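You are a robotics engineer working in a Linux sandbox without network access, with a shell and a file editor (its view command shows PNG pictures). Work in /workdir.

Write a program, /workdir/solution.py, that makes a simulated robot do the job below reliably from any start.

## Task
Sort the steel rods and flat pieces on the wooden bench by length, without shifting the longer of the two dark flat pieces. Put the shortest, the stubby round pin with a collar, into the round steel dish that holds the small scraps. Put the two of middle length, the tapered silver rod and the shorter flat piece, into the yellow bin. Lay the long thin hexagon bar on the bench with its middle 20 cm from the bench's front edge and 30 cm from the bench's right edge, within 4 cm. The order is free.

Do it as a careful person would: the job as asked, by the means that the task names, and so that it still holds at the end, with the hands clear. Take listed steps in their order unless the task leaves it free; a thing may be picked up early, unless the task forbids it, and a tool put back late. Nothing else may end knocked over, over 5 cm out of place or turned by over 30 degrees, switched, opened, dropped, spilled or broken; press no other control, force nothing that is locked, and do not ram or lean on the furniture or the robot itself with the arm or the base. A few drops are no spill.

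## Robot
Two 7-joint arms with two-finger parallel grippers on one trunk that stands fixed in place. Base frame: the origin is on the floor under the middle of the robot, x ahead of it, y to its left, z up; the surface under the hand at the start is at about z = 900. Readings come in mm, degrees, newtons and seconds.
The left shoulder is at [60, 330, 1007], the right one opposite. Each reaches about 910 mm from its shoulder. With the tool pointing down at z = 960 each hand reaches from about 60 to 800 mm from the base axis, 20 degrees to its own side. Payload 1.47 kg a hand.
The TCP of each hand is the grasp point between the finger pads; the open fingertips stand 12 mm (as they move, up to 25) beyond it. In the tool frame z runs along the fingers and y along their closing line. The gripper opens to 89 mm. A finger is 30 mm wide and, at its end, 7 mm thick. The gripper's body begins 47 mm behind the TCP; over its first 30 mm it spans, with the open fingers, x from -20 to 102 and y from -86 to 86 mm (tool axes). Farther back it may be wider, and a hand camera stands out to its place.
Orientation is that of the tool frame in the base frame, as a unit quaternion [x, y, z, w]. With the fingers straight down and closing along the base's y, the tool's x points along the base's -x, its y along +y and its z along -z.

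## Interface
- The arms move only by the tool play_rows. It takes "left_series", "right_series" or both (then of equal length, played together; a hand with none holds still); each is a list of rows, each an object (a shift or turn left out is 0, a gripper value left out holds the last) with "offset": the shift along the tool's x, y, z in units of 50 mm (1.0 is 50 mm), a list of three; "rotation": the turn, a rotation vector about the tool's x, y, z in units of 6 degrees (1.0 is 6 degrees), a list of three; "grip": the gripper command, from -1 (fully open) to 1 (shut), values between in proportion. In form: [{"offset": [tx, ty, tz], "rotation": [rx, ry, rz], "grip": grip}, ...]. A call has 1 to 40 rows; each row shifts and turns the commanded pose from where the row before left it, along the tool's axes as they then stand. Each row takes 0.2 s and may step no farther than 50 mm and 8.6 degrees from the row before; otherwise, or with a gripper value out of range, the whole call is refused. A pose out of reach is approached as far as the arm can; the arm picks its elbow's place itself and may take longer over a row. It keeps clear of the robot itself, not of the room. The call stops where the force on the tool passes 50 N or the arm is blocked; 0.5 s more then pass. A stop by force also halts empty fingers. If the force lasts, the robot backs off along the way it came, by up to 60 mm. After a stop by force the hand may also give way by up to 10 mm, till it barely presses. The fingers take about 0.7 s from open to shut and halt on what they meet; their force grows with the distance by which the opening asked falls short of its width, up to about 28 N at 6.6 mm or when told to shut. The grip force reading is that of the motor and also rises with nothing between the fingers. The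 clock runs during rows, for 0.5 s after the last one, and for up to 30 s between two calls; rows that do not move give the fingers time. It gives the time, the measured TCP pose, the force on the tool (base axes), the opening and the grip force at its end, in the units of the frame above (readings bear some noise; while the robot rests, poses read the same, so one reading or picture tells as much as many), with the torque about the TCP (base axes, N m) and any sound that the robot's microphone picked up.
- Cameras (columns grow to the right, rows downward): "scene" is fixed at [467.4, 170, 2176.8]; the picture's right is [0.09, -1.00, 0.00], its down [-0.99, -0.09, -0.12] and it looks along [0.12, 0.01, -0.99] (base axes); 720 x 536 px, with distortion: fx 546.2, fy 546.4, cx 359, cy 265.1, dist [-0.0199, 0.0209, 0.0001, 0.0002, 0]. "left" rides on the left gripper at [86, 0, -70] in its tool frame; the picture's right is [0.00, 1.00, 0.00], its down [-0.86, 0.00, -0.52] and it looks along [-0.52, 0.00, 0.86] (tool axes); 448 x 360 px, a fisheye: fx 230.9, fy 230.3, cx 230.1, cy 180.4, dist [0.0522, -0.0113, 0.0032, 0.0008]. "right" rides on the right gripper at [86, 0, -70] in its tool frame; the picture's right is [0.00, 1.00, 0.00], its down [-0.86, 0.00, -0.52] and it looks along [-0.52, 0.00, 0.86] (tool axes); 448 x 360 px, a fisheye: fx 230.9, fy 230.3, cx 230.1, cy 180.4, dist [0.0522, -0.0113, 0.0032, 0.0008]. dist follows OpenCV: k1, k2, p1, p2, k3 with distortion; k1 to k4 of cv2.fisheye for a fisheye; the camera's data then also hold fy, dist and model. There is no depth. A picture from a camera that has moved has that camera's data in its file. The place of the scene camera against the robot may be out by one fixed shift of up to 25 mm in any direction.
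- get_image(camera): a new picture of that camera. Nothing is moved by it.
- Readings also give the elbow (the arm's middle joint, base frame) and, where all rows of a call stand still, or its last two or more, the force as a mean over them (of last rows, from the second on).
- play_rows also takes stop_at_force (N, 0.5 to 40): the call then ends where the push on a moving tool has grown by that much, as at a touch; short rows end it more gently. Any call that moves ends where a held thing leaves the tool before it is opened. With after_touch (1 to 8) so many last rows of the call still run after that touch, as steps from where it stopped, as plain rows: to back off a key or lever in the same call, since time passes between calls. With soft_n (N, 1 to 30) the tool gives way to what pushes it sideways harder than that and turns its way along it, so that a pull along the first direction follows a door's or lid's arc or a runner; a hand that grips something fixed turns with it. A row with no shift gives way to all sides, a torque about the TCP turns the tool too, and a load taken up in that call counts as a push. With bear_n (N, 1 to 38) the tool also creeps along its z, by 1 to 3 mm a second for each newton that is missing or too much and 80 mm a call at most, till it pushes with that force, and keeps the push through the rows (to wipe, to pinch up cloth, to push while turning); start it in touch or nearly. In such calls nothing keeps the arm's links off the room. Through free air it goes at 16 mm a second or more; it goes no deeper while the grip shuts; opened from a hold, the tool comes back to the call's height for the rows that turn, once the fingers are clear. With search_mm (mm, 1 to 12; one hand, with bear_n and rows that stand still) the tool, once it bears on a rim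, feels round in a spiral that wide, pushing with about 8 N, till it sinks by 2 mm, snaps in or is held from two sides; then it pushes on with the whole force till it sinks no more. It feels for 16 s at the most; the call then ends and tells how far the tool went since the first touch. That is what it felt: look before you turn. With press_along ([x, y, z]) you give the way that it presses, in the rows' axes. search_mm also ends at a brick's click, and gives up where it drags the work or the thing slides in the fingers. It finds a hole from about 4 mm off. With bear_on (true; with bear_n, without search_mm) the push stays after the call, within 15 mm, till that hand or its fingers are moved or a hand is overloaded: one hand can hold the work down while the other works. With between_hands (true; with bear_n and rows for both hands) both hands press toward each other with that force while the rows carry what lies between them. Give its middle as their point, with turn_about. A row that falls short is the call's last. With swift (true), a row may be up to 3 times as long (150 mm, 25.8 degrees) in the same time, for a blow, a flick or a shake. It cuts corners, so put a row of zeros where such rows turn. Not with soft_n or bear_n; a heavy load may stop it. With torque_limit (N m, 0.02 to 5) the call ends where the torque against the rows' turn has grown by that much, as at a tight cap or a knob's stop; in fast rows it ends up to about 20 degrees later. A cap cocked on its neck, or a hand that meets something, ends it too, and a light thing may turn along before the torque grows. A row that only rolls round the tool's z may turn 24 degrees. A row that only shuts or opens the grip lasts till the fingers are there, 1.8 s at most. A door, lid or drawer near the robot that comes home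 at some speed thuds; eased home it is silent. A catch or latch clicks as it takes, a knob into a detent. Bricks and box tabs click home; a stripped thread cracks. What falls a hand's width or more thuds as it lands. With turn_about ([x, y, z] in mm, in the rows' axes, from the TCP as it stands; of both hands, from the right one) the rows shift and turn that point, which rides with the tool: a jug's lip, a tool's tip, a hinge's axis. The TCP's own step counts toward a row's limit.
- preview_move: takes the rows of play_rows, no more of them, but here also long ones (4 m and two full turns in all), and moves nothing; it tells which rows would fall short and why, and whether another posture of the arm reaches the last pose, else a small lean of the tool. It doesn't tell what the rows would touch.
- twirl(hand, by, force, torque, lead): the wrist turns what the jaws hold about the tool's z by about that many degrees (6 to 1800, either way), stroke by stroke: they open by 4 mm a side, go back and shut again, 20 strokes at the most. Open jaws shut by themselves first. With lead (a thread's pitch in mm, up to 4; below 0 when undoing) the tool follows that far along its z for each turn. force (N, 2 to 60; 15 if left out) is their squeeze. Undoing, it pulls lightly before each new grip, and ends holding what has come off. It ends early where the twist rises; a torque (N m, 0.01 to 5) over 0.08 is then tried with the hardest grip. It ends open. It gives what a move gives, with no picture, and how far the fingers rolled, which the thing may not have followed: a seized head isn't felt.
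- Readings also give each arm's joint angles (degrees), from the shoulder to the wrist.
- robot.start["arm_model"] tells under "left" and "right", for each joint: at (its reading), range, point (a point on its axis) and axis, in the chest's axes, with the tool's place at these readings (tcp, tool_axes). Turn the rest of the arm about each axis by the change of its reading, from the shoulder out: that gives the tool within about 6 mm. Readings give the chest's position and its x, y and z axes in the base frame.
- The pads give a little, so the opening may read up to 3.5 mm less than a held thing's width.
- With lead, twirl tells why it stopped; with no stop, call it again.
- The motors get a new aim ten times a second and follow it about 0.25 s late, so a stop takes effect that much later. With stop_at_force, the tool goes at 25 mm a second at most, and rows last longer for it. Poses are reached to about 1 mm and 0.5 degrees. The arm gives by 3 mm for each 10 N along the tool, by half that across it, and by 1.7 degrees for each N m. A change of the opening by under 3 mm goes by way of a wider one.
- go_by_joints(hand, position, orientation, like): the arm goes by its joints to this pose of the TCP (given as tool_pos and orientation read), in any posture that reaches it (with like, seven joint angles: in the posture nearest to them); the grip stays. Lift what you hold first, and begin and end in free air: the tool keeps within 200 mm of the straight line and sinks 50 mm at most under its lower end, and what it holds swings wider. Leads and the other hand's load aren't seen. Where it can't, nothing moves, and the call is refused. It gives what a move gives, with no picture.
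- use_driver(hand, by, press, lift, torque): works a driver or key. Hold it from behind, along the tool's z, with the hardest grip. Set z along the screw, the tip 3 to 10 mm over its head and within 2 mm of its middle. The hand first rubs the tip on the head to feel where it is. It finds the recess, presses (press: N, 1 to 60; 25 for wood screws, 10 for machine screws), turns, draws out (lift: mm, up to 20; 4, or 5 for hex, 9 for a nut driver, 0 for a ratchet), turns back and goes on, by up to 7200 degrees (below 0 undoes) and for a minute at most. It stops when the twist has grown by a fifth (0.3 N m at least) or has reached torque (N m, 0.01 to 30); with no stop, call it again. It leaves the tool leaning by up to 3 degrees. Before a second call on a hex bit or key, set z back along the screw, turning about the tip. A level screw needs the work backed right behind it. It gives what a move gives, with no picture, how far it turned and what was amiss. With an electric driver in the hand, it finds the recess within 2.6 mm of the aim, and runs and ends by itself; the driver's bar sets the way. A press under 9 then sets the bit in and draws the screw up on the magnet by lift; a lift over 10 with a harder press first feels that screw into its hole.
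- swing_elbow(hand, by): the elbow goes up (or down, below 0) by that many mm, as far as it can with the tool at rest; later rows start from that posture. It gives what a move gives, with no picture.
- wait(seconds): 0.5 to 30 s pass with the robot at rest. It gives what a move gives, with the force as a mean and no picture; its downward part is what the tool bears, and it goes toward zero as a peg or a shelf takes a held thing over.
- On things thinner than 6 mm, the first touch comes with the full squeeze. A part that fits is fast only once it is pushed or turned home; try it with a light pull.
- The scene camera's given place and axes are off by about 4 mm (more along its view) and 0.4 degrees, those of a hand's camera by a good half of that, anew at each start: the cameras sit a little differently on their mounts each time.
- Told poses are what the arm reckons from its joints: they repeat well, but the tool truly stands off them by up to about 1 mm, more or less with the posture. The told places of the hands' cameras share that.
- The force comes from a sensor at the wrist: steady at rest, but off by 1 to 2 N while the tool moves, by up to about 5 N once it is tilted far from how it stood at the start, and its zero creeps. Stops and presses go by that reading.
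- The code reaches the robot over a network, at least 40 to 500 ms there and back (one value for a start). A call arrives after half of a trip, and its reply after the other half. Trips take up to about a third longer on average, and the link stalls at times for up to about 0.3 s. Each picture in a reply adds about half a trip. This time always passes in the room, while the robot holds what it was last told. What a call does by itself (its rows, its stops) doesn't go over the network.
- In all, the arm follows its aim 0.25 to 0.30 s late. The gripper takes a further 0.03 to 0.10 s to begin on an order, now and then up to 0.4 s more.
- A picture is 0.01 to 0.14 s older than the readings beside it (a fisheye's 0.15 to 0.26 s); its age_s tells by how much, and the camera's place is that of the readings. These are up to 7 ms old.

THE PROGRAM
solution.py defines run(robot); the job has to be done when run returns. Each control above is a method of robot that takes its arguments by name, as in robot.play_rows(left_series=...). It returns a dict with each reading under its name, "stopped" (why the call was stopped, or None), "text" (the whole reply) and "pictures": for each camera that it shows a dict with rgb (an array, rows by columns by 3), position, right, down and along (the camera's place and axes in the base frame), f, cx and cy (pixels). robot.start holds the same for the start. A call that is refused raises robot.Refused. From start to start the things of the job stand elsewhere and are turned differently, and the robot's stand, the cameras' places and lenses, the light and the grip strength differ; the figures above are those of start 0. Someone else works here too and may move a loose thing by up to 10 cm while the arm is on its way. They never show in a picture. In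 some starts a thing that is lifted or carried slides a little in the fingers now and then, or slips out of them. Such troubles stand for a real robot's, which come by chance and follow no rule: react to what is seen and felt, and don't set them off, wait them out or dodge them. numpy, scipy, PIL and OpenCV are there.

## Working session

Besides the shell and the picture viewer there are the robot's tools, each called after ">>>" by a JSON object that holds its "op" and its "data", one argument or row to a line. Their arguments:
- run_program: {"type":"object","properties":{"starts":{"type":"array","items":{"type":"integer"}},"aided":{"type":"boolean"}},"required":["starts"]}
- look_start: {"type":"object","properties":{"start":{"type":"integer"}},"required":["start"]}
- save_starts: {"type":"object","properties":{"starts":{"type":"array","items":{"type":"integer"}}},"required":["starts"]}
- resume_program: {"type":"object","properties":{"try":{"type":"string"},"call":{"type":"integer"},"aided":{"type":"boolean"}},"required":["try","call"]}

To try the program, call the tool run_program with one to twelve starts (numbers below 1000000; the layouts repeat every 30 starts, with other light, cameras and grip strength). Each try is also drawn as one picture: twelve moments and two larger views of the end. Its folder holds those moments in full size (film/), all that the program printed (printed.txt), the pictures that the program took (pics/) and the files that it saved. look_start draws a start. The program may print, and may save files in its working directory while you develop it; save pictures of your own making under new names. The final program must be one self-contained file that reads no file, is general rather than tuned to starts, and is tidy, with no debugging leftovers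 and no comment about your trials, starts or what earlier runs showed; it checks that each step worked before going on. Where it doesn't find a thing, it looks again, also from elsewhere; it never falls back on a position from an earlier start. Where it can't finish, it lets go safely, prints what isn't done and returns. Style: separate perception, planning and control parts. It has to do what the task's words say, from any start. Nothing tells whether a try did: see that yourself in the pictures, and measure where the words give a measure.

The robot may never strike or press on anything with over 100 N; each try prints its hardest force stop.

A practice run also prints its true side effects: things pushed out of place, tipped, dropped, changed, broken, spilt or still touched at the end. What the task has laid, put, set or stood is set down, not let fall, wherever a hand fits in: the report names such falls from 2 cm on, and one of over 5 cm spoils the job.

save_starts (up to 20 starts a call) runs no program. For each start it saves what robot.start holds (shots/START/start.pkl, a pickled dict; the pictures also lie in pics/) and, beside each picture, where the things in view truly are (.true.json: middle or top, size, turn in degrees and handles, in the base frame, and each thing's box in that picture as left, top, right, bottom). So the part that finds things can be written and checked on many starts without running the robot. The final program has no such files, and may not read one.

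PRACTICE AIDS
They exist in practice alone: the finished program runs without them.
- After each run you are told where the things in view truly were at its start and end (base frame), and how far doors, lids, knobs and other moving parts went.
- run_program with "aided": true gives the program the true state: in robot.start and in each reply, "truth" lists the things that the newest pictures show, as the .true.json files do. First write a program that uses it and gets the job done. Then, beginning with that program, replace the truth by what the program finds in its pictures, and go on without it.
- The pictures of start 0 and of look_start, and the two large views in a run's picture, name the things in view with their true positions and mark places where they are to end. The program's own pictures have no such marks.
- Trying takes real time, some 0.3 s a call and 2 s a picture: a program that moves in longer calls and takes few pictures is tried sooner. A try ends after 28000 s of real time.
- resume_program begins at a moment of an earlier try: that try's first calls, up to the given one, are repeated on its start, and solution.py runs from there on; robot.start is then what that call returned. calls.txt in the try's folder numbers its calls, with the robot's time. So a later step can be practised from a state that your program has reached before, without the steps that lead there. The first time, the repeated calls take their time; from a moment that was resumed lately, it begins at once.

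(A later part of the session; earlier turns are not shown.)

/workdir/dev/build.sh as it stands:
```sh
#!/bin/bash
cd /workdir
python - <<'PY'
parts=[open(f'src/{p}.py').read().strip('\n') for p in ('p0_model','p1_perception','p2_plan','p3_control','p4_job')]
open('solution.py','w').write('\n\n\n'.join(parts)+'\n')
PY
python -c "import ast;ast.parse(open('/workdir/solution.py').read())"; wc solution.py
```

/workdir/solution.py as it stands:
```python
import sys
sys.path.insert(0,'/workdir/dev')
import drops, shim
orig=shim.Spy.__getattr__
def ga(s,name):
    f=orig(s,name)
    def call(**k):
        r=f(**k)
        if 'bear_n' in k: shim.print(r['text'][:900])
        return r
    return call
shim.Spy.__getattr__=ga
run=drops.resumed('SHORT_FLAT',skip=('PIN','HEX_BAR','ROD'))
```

```bash
cd /workdir; cat /tmp/src_v2/p3_control.py /tmp/src_v2/p4_job.py
```

```text
# ======================================================================================
# Control
# ======================================================================================

ROW_MM, ROW_DEGREES, ROWS_PER_CALL = 50.0, 6.0, 40
GRIP_TOLERANCE = 5.5


class Setback(Exception):
    """A step did not work out; the job has to look again and try anew."""


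class Hand:
    """One arm with its gripper and camera."""

    def __init__(self, robot, side):
        self.robot, self.side = robot, side
        self.opening, self.load = FULL_OPENING, None
        self.read(robot.start)
        self.aim = self.pose
        self.tare()

    def read(self, reply):
        self.pose = shift(reply[f"{self.side}_tool_pos"])
        self.pose[:3, :3] = Rotation.from_quat(reply[f"{self.side}_orientation"]).as_matrix()
        self.joints = np.array(reply[f"{self.side}_joint angles"], float)
        self.width = reply[f"{self.side}_width"]
        self.wrench = np.r_[reply[f"{self.side}_ft_force"], reply[f"{self.side}_torque"]]

    def tare(self):
        self.zero = self.wrench

    def weight(self):
        return self.zero[2] - self.wrench[2]

    def lever(self):
        """Where the felt weight acts, as a level offset from the TCP."""
        torque = self.wrench[3:] - self.zero[3:]
        return 1000 * np.array([torque[1], -torque[0]]) / max(self.weight(), 1.0)

    def arrived(self, reply, aim):
        """Take in the reply to a move and tell whether the hand is where it was sent."""
        self.read(reply)
        distance, angle = apart(self.pose, aim)
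        there = reply["stopped"] is None and distance < 6 and angle < 3
        self.aim = aim if there else self.pose
        if self.load is not None and (not there or self.weight() < PIECES[self.load.name].weight / 2):
            self.read(self.robot.wait(seconds=0.5))
        if self.load is not None and not self.holds():
            raise Setback(f"the {self.load.name} has slipped from the fingers")
        return there

    def holds(self):
        return self.load is not None and abs(self.width - self.load.width) < GRIP_TOLERANCE

    def picture(self):
        return self.robot.get_image(camera=self.side)["pictures"][self.side]

    def grip(self, opening):
        if opening != self.opening:
            self.opening = opening
            command = float(np.clip(1 - 2 * opening / FULL_OPENING, -1, 1))
            self.read(self.robot.play_rows(**{f"{self.side}_series": [{"grip": command}]}))

    def waypoints(self, poses, pace, spin):
        """Evenly spaced poses along a path, at most pace mm and spin degrees apart."""
        path = [self.aim, *poses]
        lengths = [max(np.divide(apart(a, b), (pace, spin))) + 1e-6 for a, b in zip(path, path[1:])]
        marks = np.cumsum([0.0] + lengths)
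        if marks[-1] < 0.01:
            return []
        places = np.interp(np.linspace(0, marks[-1], int(np.ceil(marks[-1])) + 1)[1:], marks, range(len(path)))
        starts = np.minimum(places.astype(int), len(path) - 2)
        return [between(path[i], path[i + 1], place - i) for i, place in zip(starts, places)]

    def play(self, waypoints, **options):
        """Go through the waypoints in one call; False if it was stopped on the way."""
        rows = []
        for before, after in zip([self.aim, *waypoints], waypoints):
            step = inverse(before) @ after
            twist = Rotation.from_matrix(step[:3, :3]).as_rotvec(degrees=True)
            rows.append({"offset": (step[:3, 3] / ROW_MM).tolist(), "rotation": (twist / ROW_DEGREES).tolist()})
        return self.arrived(self.robot.play_rows(**{f"{self.side}_series": rows}, **options), waypoints[-1])

    def move(self, poses, pace=20.0, spin=4.0):
        """Follow a path that is known to be free."""
        waypoints = self.waypoints(poses, pace, spin)
        for first in range(0, len(waypoints), ROWS_PER_CALL):
            if not self.play(waypoints[first:first + ROWS_PER_CALL]):
                raise Setback(f"the {self.side} arm was stopped on its way")

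    def feel(self, poses, force, pace=5.0, spin=2.0):
        """Follow a path slowly; True if it ended early at a touch."""
        waypoints = self.waypoints(poses, pace, spin)
        return not all(self.play(waypoints[first:first + ROWS_PER_CALL], stop_at_force=force)
                       for first in range(0, len(waypoints), ROWS_PER_CALL))

    def swing(self, pose, joints):
        """Go by the joints to a pose in open air, into the given posture."""
        orientation = Rotation.from_matrix(pose[:3, :3]).as_quat().tolist()
        try:
            reply = self.robot.go_by_joints(hand=self.side, position=pose[:3, 3].tolist(),
                                            orientation=orientation, like=joints.tolist())
        except self.robot.Refused:
            return self.move([pose], pace=30.0, spin=6.0)
        if not self.arrived(reply, pose):
            raise Setback(f"the {self.side} arm was stopped on its way")

    def follow(self, route):
        """Travel along a route in short stretches, each ending with the elbow up. A load is
        carried by rows, which are gentler and stop at once if it slips."""
        pace = 40.0 if self.load is None else 20.0
        self.move(route.out, pace)
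        for part in np.array_split(range(len(route.joints)), len(route.joints) // 16 + 1):
            pose, joints = route.across[part[-1]], route.joints[part[-1]]
            if self.load is not None or close(pose, self.aim):
                self.move(route.across[part], pace)
            if not close(pose, self.aim) or abs(self.joints[2]) > 12:
                self.swing(pose, joints)
        self.move(route.into, pace)


# ======================================================================================
# The job
# ======================================================================================

MOST_ROUNDS, MOST_TRIES, MOST_REGRASPS = 60, 12, 2
TOUCH, BUMP = 2.5, 4.0      # newtons: setting a piece down, meeting something unforeseen


class Job:
    """Looks the bench over, then moves piece after piece and checks each step."""

    def __init__(self, robot):
        self.robot = robot
        self.layout = Layout()
        self.sight = Sight(self.layout)
        self.planner = Planner({side: Arm(robot.start, side) for side in SIDES}, self.layout)
        self.hands = {side: Hand(robot, side) for side in SIDES}
        self.places = {}        # where each piece was last seen or held
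        self.doubted = {}       # where a close view failed to show a piece
        self.fallen = set()     # pieces that slipped and have not been set down since
        self.tries, self.regrasps = Counter(), Counter()

    # ---- getting about and looking ---------------------------------------------------

    def route(self, hand, goal):
        return self.planner.route(hand.side, hand.aim, hand.joints[6], goal, hand.width, hand.load)

    def travel(self, hand, goal):
        route = self.route(hand, goal)
        if route is None:
            raise Setback(f"the {hand.side} hand has no clear way")
        hand.follow(route)

    def park(self, hand):
        if not close(hand.aim, rest_pose(hand.side)):
            self.travel(hand, rest_pose(hand.side))

    def take_turn(self, side):
        """Clear the way for one hand."""
        for hand in self.hands.values():
            if hand.side != side:
                self.park(hand)
        return self.hands[side]

    def unfold(self):
        for side in sorted(SIDES, key=lambda side: -SIDES[side] * self.hands[side].pose[1, 3]):
            pose = rest_pose(side)
            self.hands[side].swing(pose, self.planner.arms[side].solve(pose[None])[0][0])

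    def view(self, hand):
        return self.sight.view(hand.picture(), hand.side, hand.pose, hand.width)

    def views(self, viewpoints):
        """Pictures from those viewpoints that can be reached; the hand that is out goes first."""
        parked = {side: close(hand.aim, rest_pose(side)) for side, hand in self.hands.items()}
        views = []
        for side, pose in sorted(viewpoints, key=lambda viewpoint: (parked[viewpoint[0]], viewpoint[0])):
            hand = self.take_turn(side)
            route = self.route(hand, pose)
            if route is not None:
                hand.follow(route)
                hand.grip(FULL_OPENING)
                views.append(self.view(hand))
        return views

    def survey(self, variant, focus):
        """Look over the whole bench, each variant from other places, and closely where the piece
        in focus and any missing ones last were."""
        views, viewpoints = [], []
        if self.layout.corner is None:
            views = self.views(survey_row(400, 400, 25, variant))
            if not self.sight.find_bench(views):
                raise Setback("the edges of the bench were not seen")
        front = self.layout.corner[0]
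        if not views or front > 270:
            viewpoints += survey_row(front + 200, 380, 25, variant)
        viewpoints += survey_row(front + 395, 320, 40, variant)
        for name, place in self.places.items():
            if name == focus or name not in self.layout.poses:
                viewpoints += self.planner.close_views(place)
        self.sight.survey(views + self.views(viewpoints))
        self.places.update({name: middle_of(name, pose) for name, pose in self.layout.poses.items()})

    def still_there(self, hand, name):
        """Whether a piece is seen where it should be. A survey that has found it unmoved since
        overrules a close view that fails again."""
        if self.sight.confirm(self.view(hand), name):
            return True
        earlier, self.doubted[name] = self.doubted.get(name), middle_of(name, self.layout.poses[name])
        return earlier is not None and np.linalg.norm(earlier - self.doubted[name]) < 9

    # ---- picking up ------------------------------------------------------------------

    def hover(self, hand, plan):
        """Hover over a piece until a fresh look agrees with the plan."""
        name = plan.grasp.load.name
        for _ in range(4):
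            self.travel(hand, plan.grasp.hover)
            hand.grip(plan.grasp.opening)
            if not self.still_there(hand, name):
                raise Setback(f"the {name} is not where it was")
            plan = self.planner.plan(name, [hand.side], near=hand.aim)
            if plan is None:
                break
            if close(plan.grasp.hover, hand.aim):
                return plan
        raise Setback(f"no grasp of the {name} was found")

    def grasp(self, hand, grasp):
        """Reach round a piece and shut the fingers on it."""
        name = grasp.load.name
        hand.grip(grasp.opening)
        hand.tare()
        if not hand.feel([grasp.hover, grasp.tool], BUMP) and self.still_there(hand, name):
            hand.grip(0.0)
            if abs(hand.width - grasp.load.width) < GRIP_TOLERANCE:
                hand.load = grasp.load
                del self.layout.poses[name]
                return
            hand.grip(grasp.opening)
        self.planner.failed.append(grasp.tool)
        hand.move([grasp.hover], pace=12.0)
        raise Setback(f"the {name} was not met as planned")

    def lift(self, hand):
        """Raise the load a little and make sure that it hangs freely, balanced and deep enough."""
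        planned, gripped = hand.load, hand.width
        name, piece = planned.name, PIECES[planned.name]
        hand.move([shift(LIFT * Z) @ hand.aim], pace=8.0)
        hand.load = self.sight.in_hand(self.view(hand), planned)
        centre = centre_of(name, hand.pose @ hand.load.hold) - hand.pose[:3, 3]
        torque = piece.weight * np.linalg.norm(hand.lever() - centre[:2]) / 1000
        balanced = 0.65 < hand.weight() / piece.weight < 1.5 and torque < 0.2
        slide, swing = apart(hand.load.hold, planned.hold)
        firm = gripped - hand.width < 1.5 and (swing < 6 if name == PIN else slide < 8)
        if not (balanced and firm) and self.regrasps[name] < MOST_REGRASPS:
            self.regrasps[name] += 1
            raise Setback(f"the {name} does not sit well in the fingers")
        hand.move(self.planner.off_the_edge(hand.side, hand.aim, hand.load))

    # ---- setting down ----------------------------------------------------------------

    def bring(self, hand, final):
        """Carry the load until a fresh look agrees with the placing that was planned."""
        name, choose = hand.load.name, self.planner.placing if final else self.planner.stopover
        placing = choose(hand.side, hand.load, hand.aim)
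        for _ in range(4):
            if placing is None:
                break
            self.travel(hand, placing.path[0])
            view = self.view(hand)
            hand.load = self.sight.in_hand(view, hand.load)
            if final and GOALS[name] is not None and not self.sight.in_place(view, GOALS[name], hand.load):
                raise Setback(f"the {GOALS[name]} is not where it was")
            placing = choose(hand.side, hand.load, hand.aim)
            if placing is not None and close(placing.path[0], hand.aim):
                return placing
        raise Setback(f"there is no way to set the {name} down as planned")

    def touch_down(self, hand, rest):
        """Lower the load until it touches; how far above its planned rest that happened."""
        if not hand.feel([shift(-22 * Z) @ rest], TOUCH, pace=1.5):
            raise Setback(f"the {hand.load.name} found nothing to rest on")
        return hand.pose[2, 3] - rest[2, 3]

    def lay(self, hand, rest):
        """Lower the load until all its weight is borne. If one end touches first, it levels
        itself between the pads."""
        self.touch_down(hand, rest)
        for _ in range(8):
            if hand.weight() < 1.0:
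                break
            hand.move([shift(-1.5 * Z) @ hand.aim])

    def seat_pin(self, hand, rest):
        """Stand the pin on the floor of the dish. While it meets scraps instead, which it might
        topple from, ease them aside."""
        above = shift(16 * Z)
        for _ in range(2):
            if self.touch_down(hand, rest) < 4:
                return
            for start, stroke in self.planner.nudges(hand.side, hand.load, rest):
                hand.move([above @ rest, above @ start], pace=8.0, spin=3.0)
                self.touch_down(hand, start)
                raised = shift(1.0 * Z) @ hand.aim
                hand.move([raised], pace=2.0)
                hand.feel([shift(stroke) @ raised], BUMP, pace=2.0)
                hand.move([above @ raised], pace=8.0)
            hand.move([above @ rest], pace=8.0, spin=3.0)
        self.touch_down(hand, rest)

    def release(self, hand, opening):
        """Open the fingers, at first only a little, and note where the piece is left."""
        (name, hold, _), hand.load = hand.load, None
        self.sight.note(name, settled(name, hand.pose @ hold))
        self.places[name] = middle_of(name, self.layout.poses[name])
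        self.fallen.discard(name)
        hand.grip(hand.width + 4)
        hand.grip(opening)

    def set_down(self, hand, placing, final, last_try=False):
        """Lower the load along a placing and let go; False, drawn back, if something is in its way.
        Low in the bin, it may come to rest on what lies there."""
        name, (*way_in, rest) = hand.load.name, placing.path
        hand.move(way_in[:1])
        if hand.feel(way_in[1:], BUMP):
            low = final and GOALS[name] == BIN and (hand.pose @ hand.load.hold)[2, 3] < BENCH_Z + 55
            if not (low and (name == ROD or last_try)):
                nearest = int(np.argmin([apart(pose, hand.pose)[0] for pose in way_in]))
                hand.move([shift(8 * Z) @ hand.aim, *way_in[:max(nearest, 1)][::-1]], pace=10.0)
                return False
        elif final and name == PIN and upright(rest @ hand.load.hold):
            self.seat_pin(hand, rest)
        else:
            self.lay(hand, rest)
        self.release(hand, placing.opening)
        hand.move(placing.way_out, pace=12.0)
        if not self.still_there(hand, name):
            raise Setback(f"the {name} is not seen as it was set down")
        return True

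    def move_piece(self, plan):
        hand = self.take_turn(plan.side)
        plan = self.hover(hand, plan)
        self.grasp(hand, plan.grasp)
        self.lift(hand)
        for last_try in (False, False, True):
            if self.set_down(hand, self.bring(hand, plan.final), plan.final, last_try):
                return
        raise Setback(f"something is in the way of the {hand.load.name}")

    def let_go(self, hand):
        """Empty a hand: set its load down at a free spot, or else right where it is."""
        if hand.holds():
            try:
                self.set_down(hand, self.bring(hand, False), False)
            except Setback as setback:
                print(f"Note: {setback}.")
        if hand.holds():
            hand.feel([shift((BENCH_Z - hand.pose[2, 3]) * Z) @ hand.aim], TOUCH, pace=3.0)
            self.release(hand, hand.width + 14)
        if hand.load is not None:
            (name, hold, width), hand.load = hand.load, None
            self.places[name] = middle_of(name, hand.pose @ hold)
            self.fallen.add(name)
            hand.grip(width)

    # ---- the whole -------------------------------------------------------------------

    def left_to_do(self):
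        return [name for name in GOALS if not self.layout.sorted(name)]

    def next_plan(self):
        """The first piece that is easily taken to its goal, or else the least awkward move. The
        flat piece goes into the bin before the rod if it can. What fell is set down anew."""
        plans = []
        for name in GOALS:
            wanted = name in self.fallen or not self.layout.sorted(name)
            known = name in self.layout.poses and GOALS[name] in (None, *self.layout.poses)
            plan = self.planner.plan(name) if wanted and known and self.tries[name] < MOST_TRIES else None
            if plan is not None:
                early = name == ROD and not self.layout.sorted(SHORT_FLAT)
                plans.append((plan.cost + 20 * early + 40 * (not plan.final), plan))
                if plans[-1][0] < 6:
                    break
        return min(plans, key=lambda entry: entry[0])[1] if plans else None

    def work(self):
        """Move pieces while the layout is known; survey at first, after a setback and at the end."""
        informed, focus, surveys = False, None, 0
        for variant in range(MOST_ROUNDS):
            try:
                plan = self.next_plan() if informed else None
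                if plan is not None:
                    focus, surveys = plan.grasp.load.name, 0
                    self.tries[focus] += 1
                    self.move_piece(plan)
                    focus = None
                elif surveys < (4 if self.left_to_do() or not informed else 1):
                    surveys += 1
                    for hand in self.hands.values():
                        self.let_go(hand)
                    self.survey(variant, focus)
                    informed = True
                else:
                    return
            except Setback as setback:
                print(f"Looking again: {setback}.")
                informed = False

    def finish(self):
        for hand in self.hands.values():
            try:
                self.let_go(hand)
                self.park(hand)
            except (Setback, self.robot.Refused) as trouble:
                print(f"The {hand.side} hand stays where it is: {trouble}.")
        for name in GOALS:
            if not self.layout.sorted(name):
                print(f"Not done: the {name} was not seen at its goal.")
            elif name in self.fallen:
                print(f"Not done properly: the {name} fell to its goal and could not be taken up again.")
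            else:
                print(f"Done: the {name} is at its goal.")


def run(robot):
    job = Job(robot)
    try:
        job.unfold()
        job.work()
    except (Setback, robot.Refused) as trouble:
        print(f"Giving up: {trouble}.")
    job.finish()
```

```bash
cd /workdir; mkdir -p dev/src_drag dev/src_v2; cp src/p*.py dev/src_drag/; cp /tmp/src_v2/p*.py dev/src_v2/; cp /tmp/src_v2/p*.py src/; cat dev/ev.sh; cat dev/plantest.py; cat dev/margins.py; cat dev/brief.sh; dev/build.sh; awk 'length>120' solution.py | wc -l; python -m pyflakes solution.py 2>&1 | head
```

```text
#!/bin/bash
export OMP_NUM_THREADS=1 OPENBLAS_NUM_THREADS=1; w=$1; shift; cd /workdir
python dev/evalp.py $w 0 "$@" > /tmp/o0 2>&1 & python dev/evalp.py $w 1 "$@" > /tmp/o1 2>&1; wait; cat /tmp/o0 /tmp/o1 > /tmp/ev_$w.txt
import sys; sys.path.insert(0,'/workdir/dev')
from offline import *; import numpy as np
np.set_printoptions(suppress=True,precision=0,linewidth=170)
g=load_src('p0_model','p1_perception','p2_plan'); globals().update(g)
for s in map(int,sys.argv[1:]) if len(sys.argv)>1 else range(30):
    d=start(s); arms={h:Arm(d,h) for h in ('left','right')}; L=true_layout(g,truth(s)); P=Planner(arms,L); out=[]; t=time.time()
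    nv=[len(P.close_views(L.poses[n][:3,3])) for n in (DISH,BIN,PIN,ROD)]
    for n in (PIN,SHORT_FLAT,ROD,HEX_BAR):
      for k in range(2):
        p=P.plan(n)
        if p is None: out.append(f'{n[:3]} NONE'); break
        del L.poses[n]; T=p.grasp.tool; up=shift(40*Z)@T
        pl=(P.placing if p.final else P.stopover)(p.side,p.grasp.load,up)
        if pl is None: out.append(f'{n[:3]} NOPLACE'); break
        e=P.off_the_edge(p.side,up,p.grasp.load); up=e[-1] if len(e) else up
        r=P.route(p.side,up,arms[p.side].solve(up[None])[0][0,6],pl.path[0],p.grasp.load.width,p.grasp.load)
        out.append(f"{n[:3]} {p.side[0]}{'' if p.final else ' RELAY'} g{p.grasp.cost:.1f} p{pl.cost:.1f} t{np.degrees(np.arccos(-T[2,2])):.0f} {p.grasp.load.width:.0f}/{p.grasp.opening:.0f} "+('NOROUTE' if r is None else f'h{r.across[:,2,3].max()-900:.0f}'))
        L.poses[n]=pl.path[-1]@p.grasp.load.hold
        if p.final: break
    print(s,nv,' | '.join(out),f'{time.time()-t:.0f}s',flush=True)
import sys,re,numpy as np
from collections import defaultdict
D=defaultdict(list)
for l in open(sys.argv[1]):
    w=l.split()
    if len(w)>3 and w[2]=='survey' and 'true' in w:
        i=w.index('true'); D['survey '+w[3]].append([float(w[i+1]),float(w[i+2]),float(w[i+4]),float(w[i+5])])
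    elif len(w)>3 and w[2] in('confirm','wrong'):
        i=[k for k,x in enumerate(w) if x in('True','False')][0]
        if w[2]=='wrong' or float(w[w.index('moved')+1])<5: D[w[2]+' '+w[3]].append([float(w[i+1]),float(w[i+2]),w[i]=='True'])
q=lambda x,p:np.round(np.percentile(x,p),2)
for k in sorted(D):
    a=np.array(D[k])
    if k.startswith('survey'): t=a[a[:,0]>0]; print(k,len(a),'unfound',len(a)-len(t),'true',q(t[:,0],[0,10,50]),'false',q(a[:,2],[50,90,100]))
    elif k.startswith('confirm'): print(k,len(a),'rejected',int((1-a[:,2]).sum()),q(a[:,0],[0,10,50]))
    else: print(k,len(a),'accepted',int(a[:,2].sum()),np.sort(a[a[:,2]>0,0])[-4:])
#!/bin/bash
/workdir/dev/tr.sh $1 ${2:-190} | grep -vE "^  #[0-9]+ (t[0-9.]+ (go_by|play_) [lr] n[0-9]+  p[^q]*q\[[^]]*\] *$|picture [a-z]* *$)"
 1672 10433 86110 solution.py
0
python3.13: No module named pyflakes
```

```bash
cd /workdir; cat dev/evalp.py; cat dev/handdata.py; ls /tmp/ev_*; cat /tmp/stub.py
```

```text
"""Replays logged looks: evalp.py KINDS PART [run prefixes]. s survey (no prior), f follow, c confirm, w confirm at wrong places, h in hand."""
import sys,time; sys.path.insert(0,'/workdir/dev')
from seefit import *
mid=middle_of
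def err(n,p,t):
    d=mid(n,p)-mid(n,t); c=long_axis(n,p)@long_axis(n,t)
    if n==DISH: a=0
    elif n==PIN: a=abs(np.degrees(np.arccos(np.clip(p[2,2],-1,1))-np.arccos(np.clip(t[2,2],-1,1))))
    else: a=np.degrees(np.arccos(min(1,c if n==ROD else abs(c))))
    return d,a
def replay(r,what):
    lg=log(r); rng=np.random.default_rng(0); mount=None; surveys=0; seen=[]
    for i,e in enumerate(lg):
        k=e['what']; L=Layout(); S=Sight(L); L.corner=e['corner']; L.poses=dict(e['before']); T={}
        if 'mount' in e: mount=e['mount']
        elif k=='survey' and mount is None:
            for a in e['views']: S.view(*a)
            mount=S.mount_errors
        for a in e['views']: T.update(truths(a[0]))
        def views():
            vs=[View(*a) for a in e['views']]; S.mount_errors=mount; S.adjust(vs); fits.clear(); return vs
        if k=='survey' and 's' in what:
            key=np.concatenate([T[n][:3,3] if n in T else np.zeros(3) for n in PIECES])
            if any(np.abs(key-o).max()<15 for o in seen): continue
            seen.append(key); L.poses=L.poses if 'p' in what else {}; vs=views(); ch=Chart(vs,L.corner-10,L.corner+(BENCH_DEPTH-8,BENCH_LENGTH,0))
            for n in POSTURES:
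                fits.clear(); S.locate(n,ch); p=L.poses.get(n); s=f'{r} {i} survey {n[:7]} '
                if n not in T: print(s,'NOTRUTH',p is not None); continue
                ms=[m for o,m in fits if m.length>150 and S.possible(n,m.pose)]
                good=[m for m in ms if np.linalg.norm(err(n,m.pose,T[n])[0])<12]; bad=[m for m in ms if np.linalg.norm(err(n,m.pose,T[n])[0])>40]
                for tag,x in (('true',good),('false',bad)):
                    m=max(x,key=lambda m:(m.support-.4)*m.length**.5,default=None); s+=f'{tag} {m.support:.2f} {m.length:.0f} ' if m else f'{tag} 0 0 '
                if p is None: s+='MISSING'
                else: d,a=err(n,p,T[n]); s+=f'err {d} {a:.1f}'+(' BAD' if np.linalg.norm(d)>7 or a>6 else '')
                print(s,flush=True)
                if p is None or np.linalg.norm(d)>12: L.poses[n]=T[n] if n!=PIN else L.poses.pop(n,T[n])
        elif k in('follow','in_place') and 'f' in what:
            n=e['args'][0]; v=views()[0]; ok=S.in_place(v,n,Load(*e['args'][1]))
            if n in T:
                m=max([m for o,m in fits],key=S.merit); d,a=err(n,L.poses[n],T[n]) if ok else (np.zeros(3),99)
                print(r,i,'follow',n[:7],f'{m.support:.2f} {m.length:.0f} with',e['args'][1][0][:7],'err',T[n][:3,:3].T@d,'prior',T[n][:3,:3].T@err(n,e['before'][n],T[n])[0],f'{a:.1f}','BAD' if np.linalg.norm(d)>5 or a>3 else '')
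        elif k=='confirm' and e['args'][0] in T:
            n=e['args'][0]; moved=np.linalg.norm(err(n,L.poses[n],T[n])[0])
            if 'c' in what:
                v=views()[0]; ok=S.confirm(v,n); m=([f for o,f in fits if f.pose is L.poses[n]] or [max([f for o,f in fits],key=S.merit)])[0]; d,a=err(n,m.pose,T[n])
                print(r,i,'confirm',n[:7],ok,f'{m.support:.2f} {m.length:.0f} w {v.width:.0f} h {v.tool[2,3]-900:.0f} moved {moved:.0f} err {d} {a:.1f}','BAD' if ok!=(moved<9) or (ok and np.linalg.norm(d)>6) else '')
            if 'w' in what and not L.sorted(n) and moved<9:
                v=views()[0]; P=e['before'][n]; c=mid(n,P)
                for _ in range(3):
                    a=rng.uniform(0,6.3); dd=rng.uniform(20,100)
                    L.poses[n]=shift(c+dd*np.array([np.cos(a),np.sin(a),0]))@turn(Z,rng.uniform(-15,15))@shift(-c)@P; fits.clear()
                    ok=S.confirm(v,n); m=([f for o,f in fits if f.pose is L.poses[n]] or [max([f for o,f in fits],key=S.merit)])[0]
                    print(r,i,'wrong',n[:7],ok,f'{m.support:.2f} {m.length:.0f} off {dd:.0f}','BAD' if ok else '')
        elif k=='in_hand' and 'h' in what:
            ld=Load(*e['args'][0]); n=ld.name; a=e['views'][0]
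            if n not in T: continue
            if n!=PIN and i and any(x['what']=='in_hand' for x in lg[max(i-3,0):i]):
                ld=Load(*[x for x in lg[max(i-3,0):i] if x['what']=='in_hand'][0]['args'][0])
            new=S.in_hand(views()[0],ld); p=a[2]@new.hold; q=a[2]@ld.hold
            tilt=[t['tilt'] for k,t in a[0]['truth'].items() if NAMES.get(k)==n][0]; tl=lambda p:np.degrees(np.arccos(min(1,p[2,2])))
            d=a[2][:3,:3].T@(mid(n,p)-mid(n,T[n])); d0=a[2][:3,:3].T@(mid(n,q)-mid(n,T[n])); m=Match(OUTLINES[n],p,[View(*a)] and views())
            print(r,i,'hand',n[:7],f'{m.support:.2f} {m.length:.0f} err',d,'prior err',d0,f'tilt {tilt} mine {tl(p):.1f} prior {tl(q):.1f}','same' if new is ld else 'CHANGED','BAD' if np.linalg.norm(d)>5 or abs(tilt-tl(p))>3 else '',flush=True)
if __name__=='__main__':
    rs=[r for r in runs() if len(sys.argv)<4 or any(r.startswith(x) for x in sys.argv[3:])]
    for r in rs[int(sys.argv[2])::2]: replay(r,sys.argv[1])
import sys; sys.path.insert(0,'/workdir/dev')
from evalp import *
for r in runs()[int(sys.argv[1])::2]:
    lg=log(r); mount=None; planned=None
    for i,e in enumerate(lg):
        L=Layout(); S=Sight(L)
        if 'mount' in e: mount=e['mount']
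        elif e['what']=='survey' and mount is None:
            for a in e['views']: S.view(*a)
            mount=S.mount_errors
        if e['what']!='in_hand' or mount is None: continue
        ld=Load(*e['args'][0]); n=ld.name; a=e['views'][0]; T=truths(a[0]); prev=lg[i-1]
        if planned is None or planned.name!=n or (prev['what'] in('confirm','refresh') and n in (prev['args'][0] if prev['what']=='refresh' else [prev['args'][0]])): planned=ld
        if n not in T: continue
        v=View(*a); S.mount_errors=mount; S.adjust([v]); ld=planned
        pads=shift((0,0,12.0 if n==PIN else ld.hold[2,3]))
        same=fit(OUTLINES[n],v.tool@ld.hold,v.tool@pads,(2,1,2,1,1,1),[v],reaches=(14,6,4))
        fits.clear(); S.in_hand(v,ld); best=max([m for o,m in fits],key=S.merit)
        tilt=[t['tilt'] for k,t in a[0]['truth'].items() if NAMES.get(k)==n][0]; tl=lambda p:np.degrees(np.arccos(min(1,p[2,2])))
        E=lambda p:a[2][:3,:3].T@(mid(n,p)-mid(n,T[n]))
        print(n[:7],r,i,f'chg {np.linalg.norm(E(a[2]@ld.hold)):.0f} {abs(tilt-tl(a[2]@ld.hold)):.0f} same {same.support:.2f} {same.length:.0f} err {np.linalg.norm(E(same.pose)):.0f} best {best.support:.2f} {best.length:.0f} err {np.linalg.norm(E(best.pose)):.0f} {abs(tilt-tl(best.pose)):.0f} gain {best.support-same.support:.2f}',E(a[2]@ld.hold),E(same.pose),flush=True)
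/tmp/ev_c.txt
/tmp/ev_cw.txt
/tmp/ev_cw_old.txt
/tmp/ev_cwf.txt
/tmp/ev_cwfh.txt
/tmp/ev_fh.txt
/tmp/ev_h.txt
/tmp/ev_r.txt
/tmp/ev_s.txt
/tmp/ev_s_old.txt
import sys
sys.path.insert(0,'/workdir/dev')
from shim import make
run=make()
```

```bash
cd /workdir; cp /tmp/ev_s.txt /tmp/ev_s_v1.txt; (nohup dev/ev.sh s > /dev/null 2>&1 &) ; cp solution.py /tmp/solution_v2.py
```

```text
(no output)
```

>>> {"op": "run_program", "data": {
  "starts": [42,43,44,45,46,47]
}}

```text
start 42: the program ran to its end; ended at 362 s after 193 calls; force stops 0; side effects: none; picture: runs/021_start42/film.png
truly, at the start (base frame, mm): locating pin middle [550.0, 170.0, 955.0], turned 180.0 degrees; scrap dish middle [710.0, 160.0, 921.0], turned 180.0 degrees; drift pin middle [350.0, 70.0, 914.0], turned -90.0 degrees; offcut bin middle [469.0, 299.0, 962.0], turned -92.0 degrees; sawn flat bar middle [453.0, 9.0, 912.0], turned -90.0 degrees; hexagon bar middle [420.0, -140.0, 910.0], turned 180.0 degrees; fitting bench top top [525.0, -20.0, 900.0], turned -90.0 degrees; flat bar middle [420.0, 40.0, 904.0], turned -180.0 degrees
truly, at the end (base frame, mm): locating pin middle [709.0, 159.0, 969.0], turned 159.0 degrees; scrap dish middle [710.0, 160.0, 921.0], turned 180.0 degrees; drift pin middle [474.0, 299.0, 928.0], turned -2.0 degrees; offcut bin middle [473.0, 299.0, 962.0], turned -92.0 degrees; sawn flat bar middle [474.0, 300.0, 909.0], turned -2.0 degrees; hexagon bar middle [400.0, -349.0, 910.0], turned -135.0 degrees; fitting bench top top [525.0, -20.0, 900.0], turned -90.0 degrees; flat bar middle [420.0, 40.0, 904.0], turned -180.0 degrees; vice jaw middle [205.0, 720.0, 970.0], slid to -0.0 (shut 0.0, open 80.0)
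truly, parts that move: vice jaw slides from 0 (shut) to 80 (open) mm: -0 at the start, -0 to -0 on the way, -0 at the end; vice screw bar turns from 0 (shut) to 200 (open) degrees: -0 at the start, -0 to -0 on the way, -0 at the end
Done: the collared pin is at its goal.
Done: the shorter flat piece is at its goal.
Done: the tapered rod is at its goal.
Done: the hexagon bar is at its goal.

start 43: the program ran to its end; ended at 320 s after 164 calls; force stops 0; side effects: none; picture: runs/021_start43/film.png
truly, at the start (base frame, mm): locating pin middle [645.0, 134.0, 955.0], turned 71.0 degrees; scrap dish middle [771.0, 278.0, 921.0], turned 13.0 degrees; drift pin middle [335.0, 228.0, 914.0], turned -5.0 degrees; offcut bin middle [381.0, 552.0, 962.0], turned 175.0 degrees; sawn flat bar middle [453.0, 109.0, 912.0], turned -90.0 degrees; hexagon bar middle [420.0, -40.0, 910.0], turned 180.0 degrees; fitting bench top top [525.0, 80.0, 900.0], turned -90.0 degrees; flat bar middle [420.0, 140.0, 904.0], turned 180.0 degrees; lid middle [700.0, 40.0, 1019.0], turned 180.0 degrees
truly, at the end (base frame, mm): locating pin middle [768.0, 278.0, 969.0], turned 89.0 degrees; scrap dish middle [771.0, 278.0, 921.0], turned 13.0 degrees; drift pin middle [383.0, 550.0, 928.0], turned -95.0 degrees; offcut bin middle [381.0, 548.0, 962.0], turned 175.0 degrees; sawn flat bar middle [381.0, 547.0, 909.0], turned 85.0 degrees; hexagon bar middle [399.0, -248.0, 910.0], turned -135.0 degrees; fitting bench top top [525.0, 80.0, 900.0], turned -90.0 degrees; flat bar middle [420.0, 140.0, 904.0], turned 180.0 degrees; vice jaw middle [205.0, 820.0, 970.0], slid to -0.0 (shut 0.0, open 80.0)
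truly, parts that move: vice jaw slides from 0 (shut) to 80 (open) mm: -0 at the start, -0 to -0 on the way, -0 at the end; vice screw bar turns from 0 (shut) to 200 (open) degrees: -0 at the start, -0 to -0 on the way, -0 at the end
Done: the collared pin is at its goal.
Done: the shorter flat piece is at its goal.
Done: the tapered rod is at its goal.
Done: the hexagon bar is at its goal.

start 44: the program ran to its end; ended at 333 s after 161 calls; force stops 0; side effects: none; picture: runs/021_start44/film.png
truly, at the start (base frame, mm): locating pin middle [518.0, 181.0, 955.0], turned 78.0 degrees; scrap dish middle [755.0, 184.0, 921.0], turned 44.0 degrees; drift pin middle [219.0, 188.0, 914.0], turned 93.0 degrees; offcut bin middle [465.0, 437.0, 962.0], turned 33.0 degrees; sawn flat bar middle [453.0, 59.0, 912.0], turned -90.0 degrees; hexagon bar middle [420.0, -90.0, 910.0], turned 180.0 degrees; fitting bench top top [525.0, 30.0, 900.0], turned -90.0 degrees; flat bar middle [420.0, 90.0, 904.0], turned 180.0 degrees
truly, at the end (base frame, mm): locating pin middle [752.0, 184.0, 969.0], turned 63.0 degrees; scrap dish middle [755.0, 184.0, 921.0], turned 44.0 degrees; drift pin middle [470.0, 437.0, 928.0], turned 123.0 degrees; offcut bin middle [467.0, 438.0, 962.0], turned 34.0 degrees; sawn flat bar middle [468.0, 438.0, 909.0], turned -57.0 degrees; hexagon bar middle [401.0, -300.0, 910.0], turned 135.0 degrees; fitting bench top top [525.0, 30.0, 900.0], turned -90.0 degrees; flat bar middle [420.0, 90.0, 904.0], turned 180.0 degrees; vice jaw middle [205.0, 770.0, 970.0], slid to -0.0 (shut 0.0, open 80.0); vice screw bar middle [130.0, 770.0, 946.0], turned to -0.0 degrees (shut 0.0, open 200.0)
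truly, parts that move: vice jaw slides from 0 (shut) to 80 (open) mm: -0 at the start, -0 to -0 on the way, -0 at the end; vice screw bar turns from 0 (shut) to 200 (open) degrees: -0 at the start, -0 to -0 on the way, -0 at the end
Done: the collared pin is at its goal.
Done: the shorter flat piece is at its goal.
Done: the tapered rod is at its goal.
Done: the hexagon bar is at its goal.

start 45: the program ran to its end; ended at 334 s after 172 calls; force stops 0; side effects: none; picture: runs/021_start45/film.png
truly, at the start (base frame, mm): locating pin middle [590.0, 139.0, 955.0], turned -77.0 degrees; scrap dish middle [742.0, 66.0, 921.0], turned -134.0 degrees; drift pin middle [376.0, 125.0, 914.0], turned -167.0 degrees; offcut bin middle [386.0, 465.0, 962.0], turned 35.0 degrees; sawn flat bar middle [452.0, -41.0, 912.0], turned -90.0 degrees; hexagon bar middle [420.0, -190.0, 910.0], turned 180.0 degrees; fitting bench top top [525.0, -70.0, 900.0], turned -90.0 degrees; flat bar middle [420.0, -10.0, 904.0], turned 180.0 degrees
truly, at the end (base frame, mm): locating pin middle [741.0, 66.0, 969.0], turned -84.0 degrees; scrap dish middle [742.0, 66.0, 921.0], turned -134.0 degrees; drift pin middle [386.0, 464.0, 928.0], turned 124.0 degrees; offcut bin middle [387.0, 467.0, 962.0], turned 35.0 degrees; sawn flat bar middle [388.0, 469.0, 909.0], turned -56.0 degrees; hexagon bar middle [401.0, -398.0, 910.0], turned -135.0 degrees; fitting bench top top [525.0, -70.0, 900.0], turned -90.0 degrees; flat bar middle [420.0, -10.0, 904.0], turned 180.0 degrees; vice jaw middle [205.0, 670.0, 970.0], slid to -0.0 (shut 0.0, open 80.0); vice screw bar middle [130.0, 670.0, 946.0], turned to -0.0 degrees (shut 0.0, open 200.0)
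truly, parts that move: vice jaw slides from 0 (shut) to 80 (open) mm: -0 at the start, -0 to -0 on the way, -0 at the end; vice screw bar turns from 0 (shut) to 200 (open) degrees: -0 at the start, -0 to -0 on the way, -0 at the end
Done: the collared pin is at its goal.
Done: the shorter flat piece is at its goal.
Done: the tapered rod is at its goal.
Done: the hexagon bar is at its goal.

start 46: the program ran to its end; ended at 374 s after 168 calls; force stops 0; side effects: none; picture: runs/021_start46/film.png
truly, at the start (base frame, mm): locating pin middle [710.0, 57.0, 955.0], turned -84.0 degrees; scrap dish middle [865.0, 189.0, 921.0], turned -32.0 degrees; drift pin middle [453.0, 221.0, 914.0], turned 10.0 degrees; offcut bin middle [439.0, 422.0, 962.0], turned -33.0 degrees; sawn flat bar middle [553.0, 59.0, 912.0], turned -90.0 degrees; hexagon bar middle [520.0, -90.0, 910.0], turned -180.0 degrees; fitting bench top top [625.0, 30.0, 900.0], turned -90.0 degrees; flat bar middle [520.0, 90.0, 904.0], turned -180.0 degrees
truly, at the end (base frame, mm): locating pin middle [863.0, 189.0, 969.0], turned -84.0 degrees; scrap dish middle [865.0, 189.0, 921.0], turned -32.0 degrees; drift pin middle [443.0, 428.0, 928.0], turned 56.0 degrees; offcut bin middle [440.0, 423.0, 962.0], turned -33.0 degrees; sawn flat bar middle [440.0, 424.0, 909.0], turned -123.0 degrees; hexagon bar middle [499.0, -297.0, 910.0], turned 135.0 degrees; fitting bench top top [625.0, 30.0, 900.0], turned -90.0 degrees; flat bar middle [520.0, 90.0, 904.0], turned -180.0 degrees; vice jaw middle [305.0, 770.0, 970.0], slid to -0.0 (shut 0.0, open 80.0); vice screw bar middle [230.0, 770.0, 946.0], turned to -0.0 degrees (shut 0.0, open 200.0)
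truly, parts that move: vice jaw slides from 0 (shut) to 80 (open) mm: -0 at the start, -0 to -0 on the way, -0 at the end; vice screw bar turns from 0 (shut) to 200 (open) degrees: -0 at the start, -0 to -0 on the way, -0 at the end
Done: the collared pin is at its goal.
Done: the shorter flat piece is at its goal.
Done: the tapered rod is at its goal.
Done: the hexagon bar is at its goal.

start 47: the program ran to its end; ended at 314 s after 161 calls; force stops 0; side effects: none; picture: runs/021_start47/film.png
truly, at the start (base frame, mm): locating pin middle [607.0, 248.0, 955.0], turned -86.0 degrees; scrap dish middle [750.0, 230.0, 921.0], turned -132.0 degrees; drift pin middle [400.0, 120.0, 914.0], turned -90.0 degrees; offcut bin middle [457.0, 405.0, 962.0], turned 22.0 degrees; sawn flat bar middle [503.0, 59.0, 912.0], turned -90.0 degrees; hexagon bar middle [470.0, -90.0, 910.0], turned -180.0 degrees; fitting bench top top [575.0, 30.0, 900.0], turned -90.0 degrees; flat bar middle [470.0, 90.0, 904.0], turned -180.0 degrees; water jug middle [750.0, -210.0, 972.0], turned -150.0 degrees
truly, at the end (base frame, mm): locating pin middle [748.0, 231.0, 969.0], turned -110.0 degrees; scrap dish middle [750.0, 230.0, 921.0], turned -131.0 degrees; drift pin middle [463.0, 401.0, 928.0], turned -69.0 degrees; offcut bin middle [459.0, 409.0, 962.0], turned 22.0 degrees; sawn flat bar middle [463.0, 409.0, 909.0], turned -68.0 degrees; hexagon bar middle [447.0, -293.0, 910.0], turned -135.0 degrees; fitting bench top top [575.0, 30.0, 900.0], turned -90.0 degrees; flat bar middle [470.0, 90.0, 904.0], turned -180.0 degrees; vice jaw middle [255.0, 770.0, 970.0], slid to -0.0 (shut 0.0, open 80.0); vice screw bar middle [180.0, 770.0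, 946.0], turned to -0.0 degrees (shut 0.0, open 200.0)
truly, parts that move: vice jaw slides from 0 (shut) to 80 (open) mm: -0 at the start, -0 to -0 on the way, -0 at the end; vice screw bar turns from 0 (shut) to 200 (open) degrees: -0 at the start, -0 to -0 on the way, -0 at the end
Done: the collared pin is at its goal.
Done: the shorter flat piece is at its goal.
Done: the tapered rod is at its goal.
Done: the hexagon bar is at its goal.
```

View /workdir/runs/021_start47/film.png

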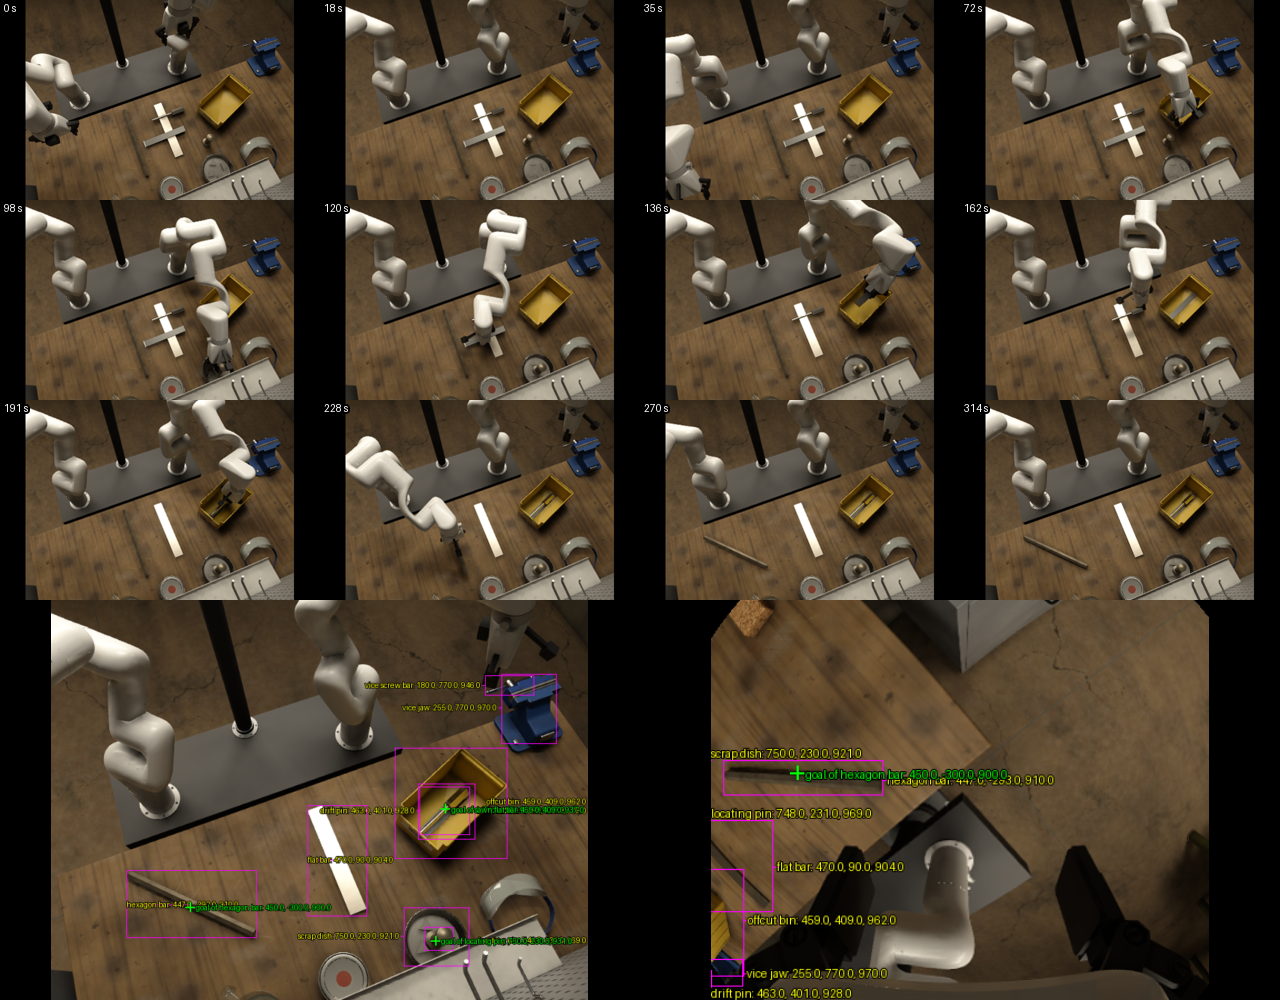

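```bash
cd /workdir; wc -l /tmp/o0 /tmp/o1; pgrep -fa evalp; ls runs/021_start47; cat runs/021_start47/printed.txt
```

```text
  228 /tmp/o0
  224 /tmp/o1
  452 total
calls.txt
film
film.png
pics
printed.txt
solution.py
Done: the collared pin is at its goal.
Done: the shorter flat piece is at its goal.
Done: the tapered rod is at its goal.
Done: the hexagon bar is at its goal.
```

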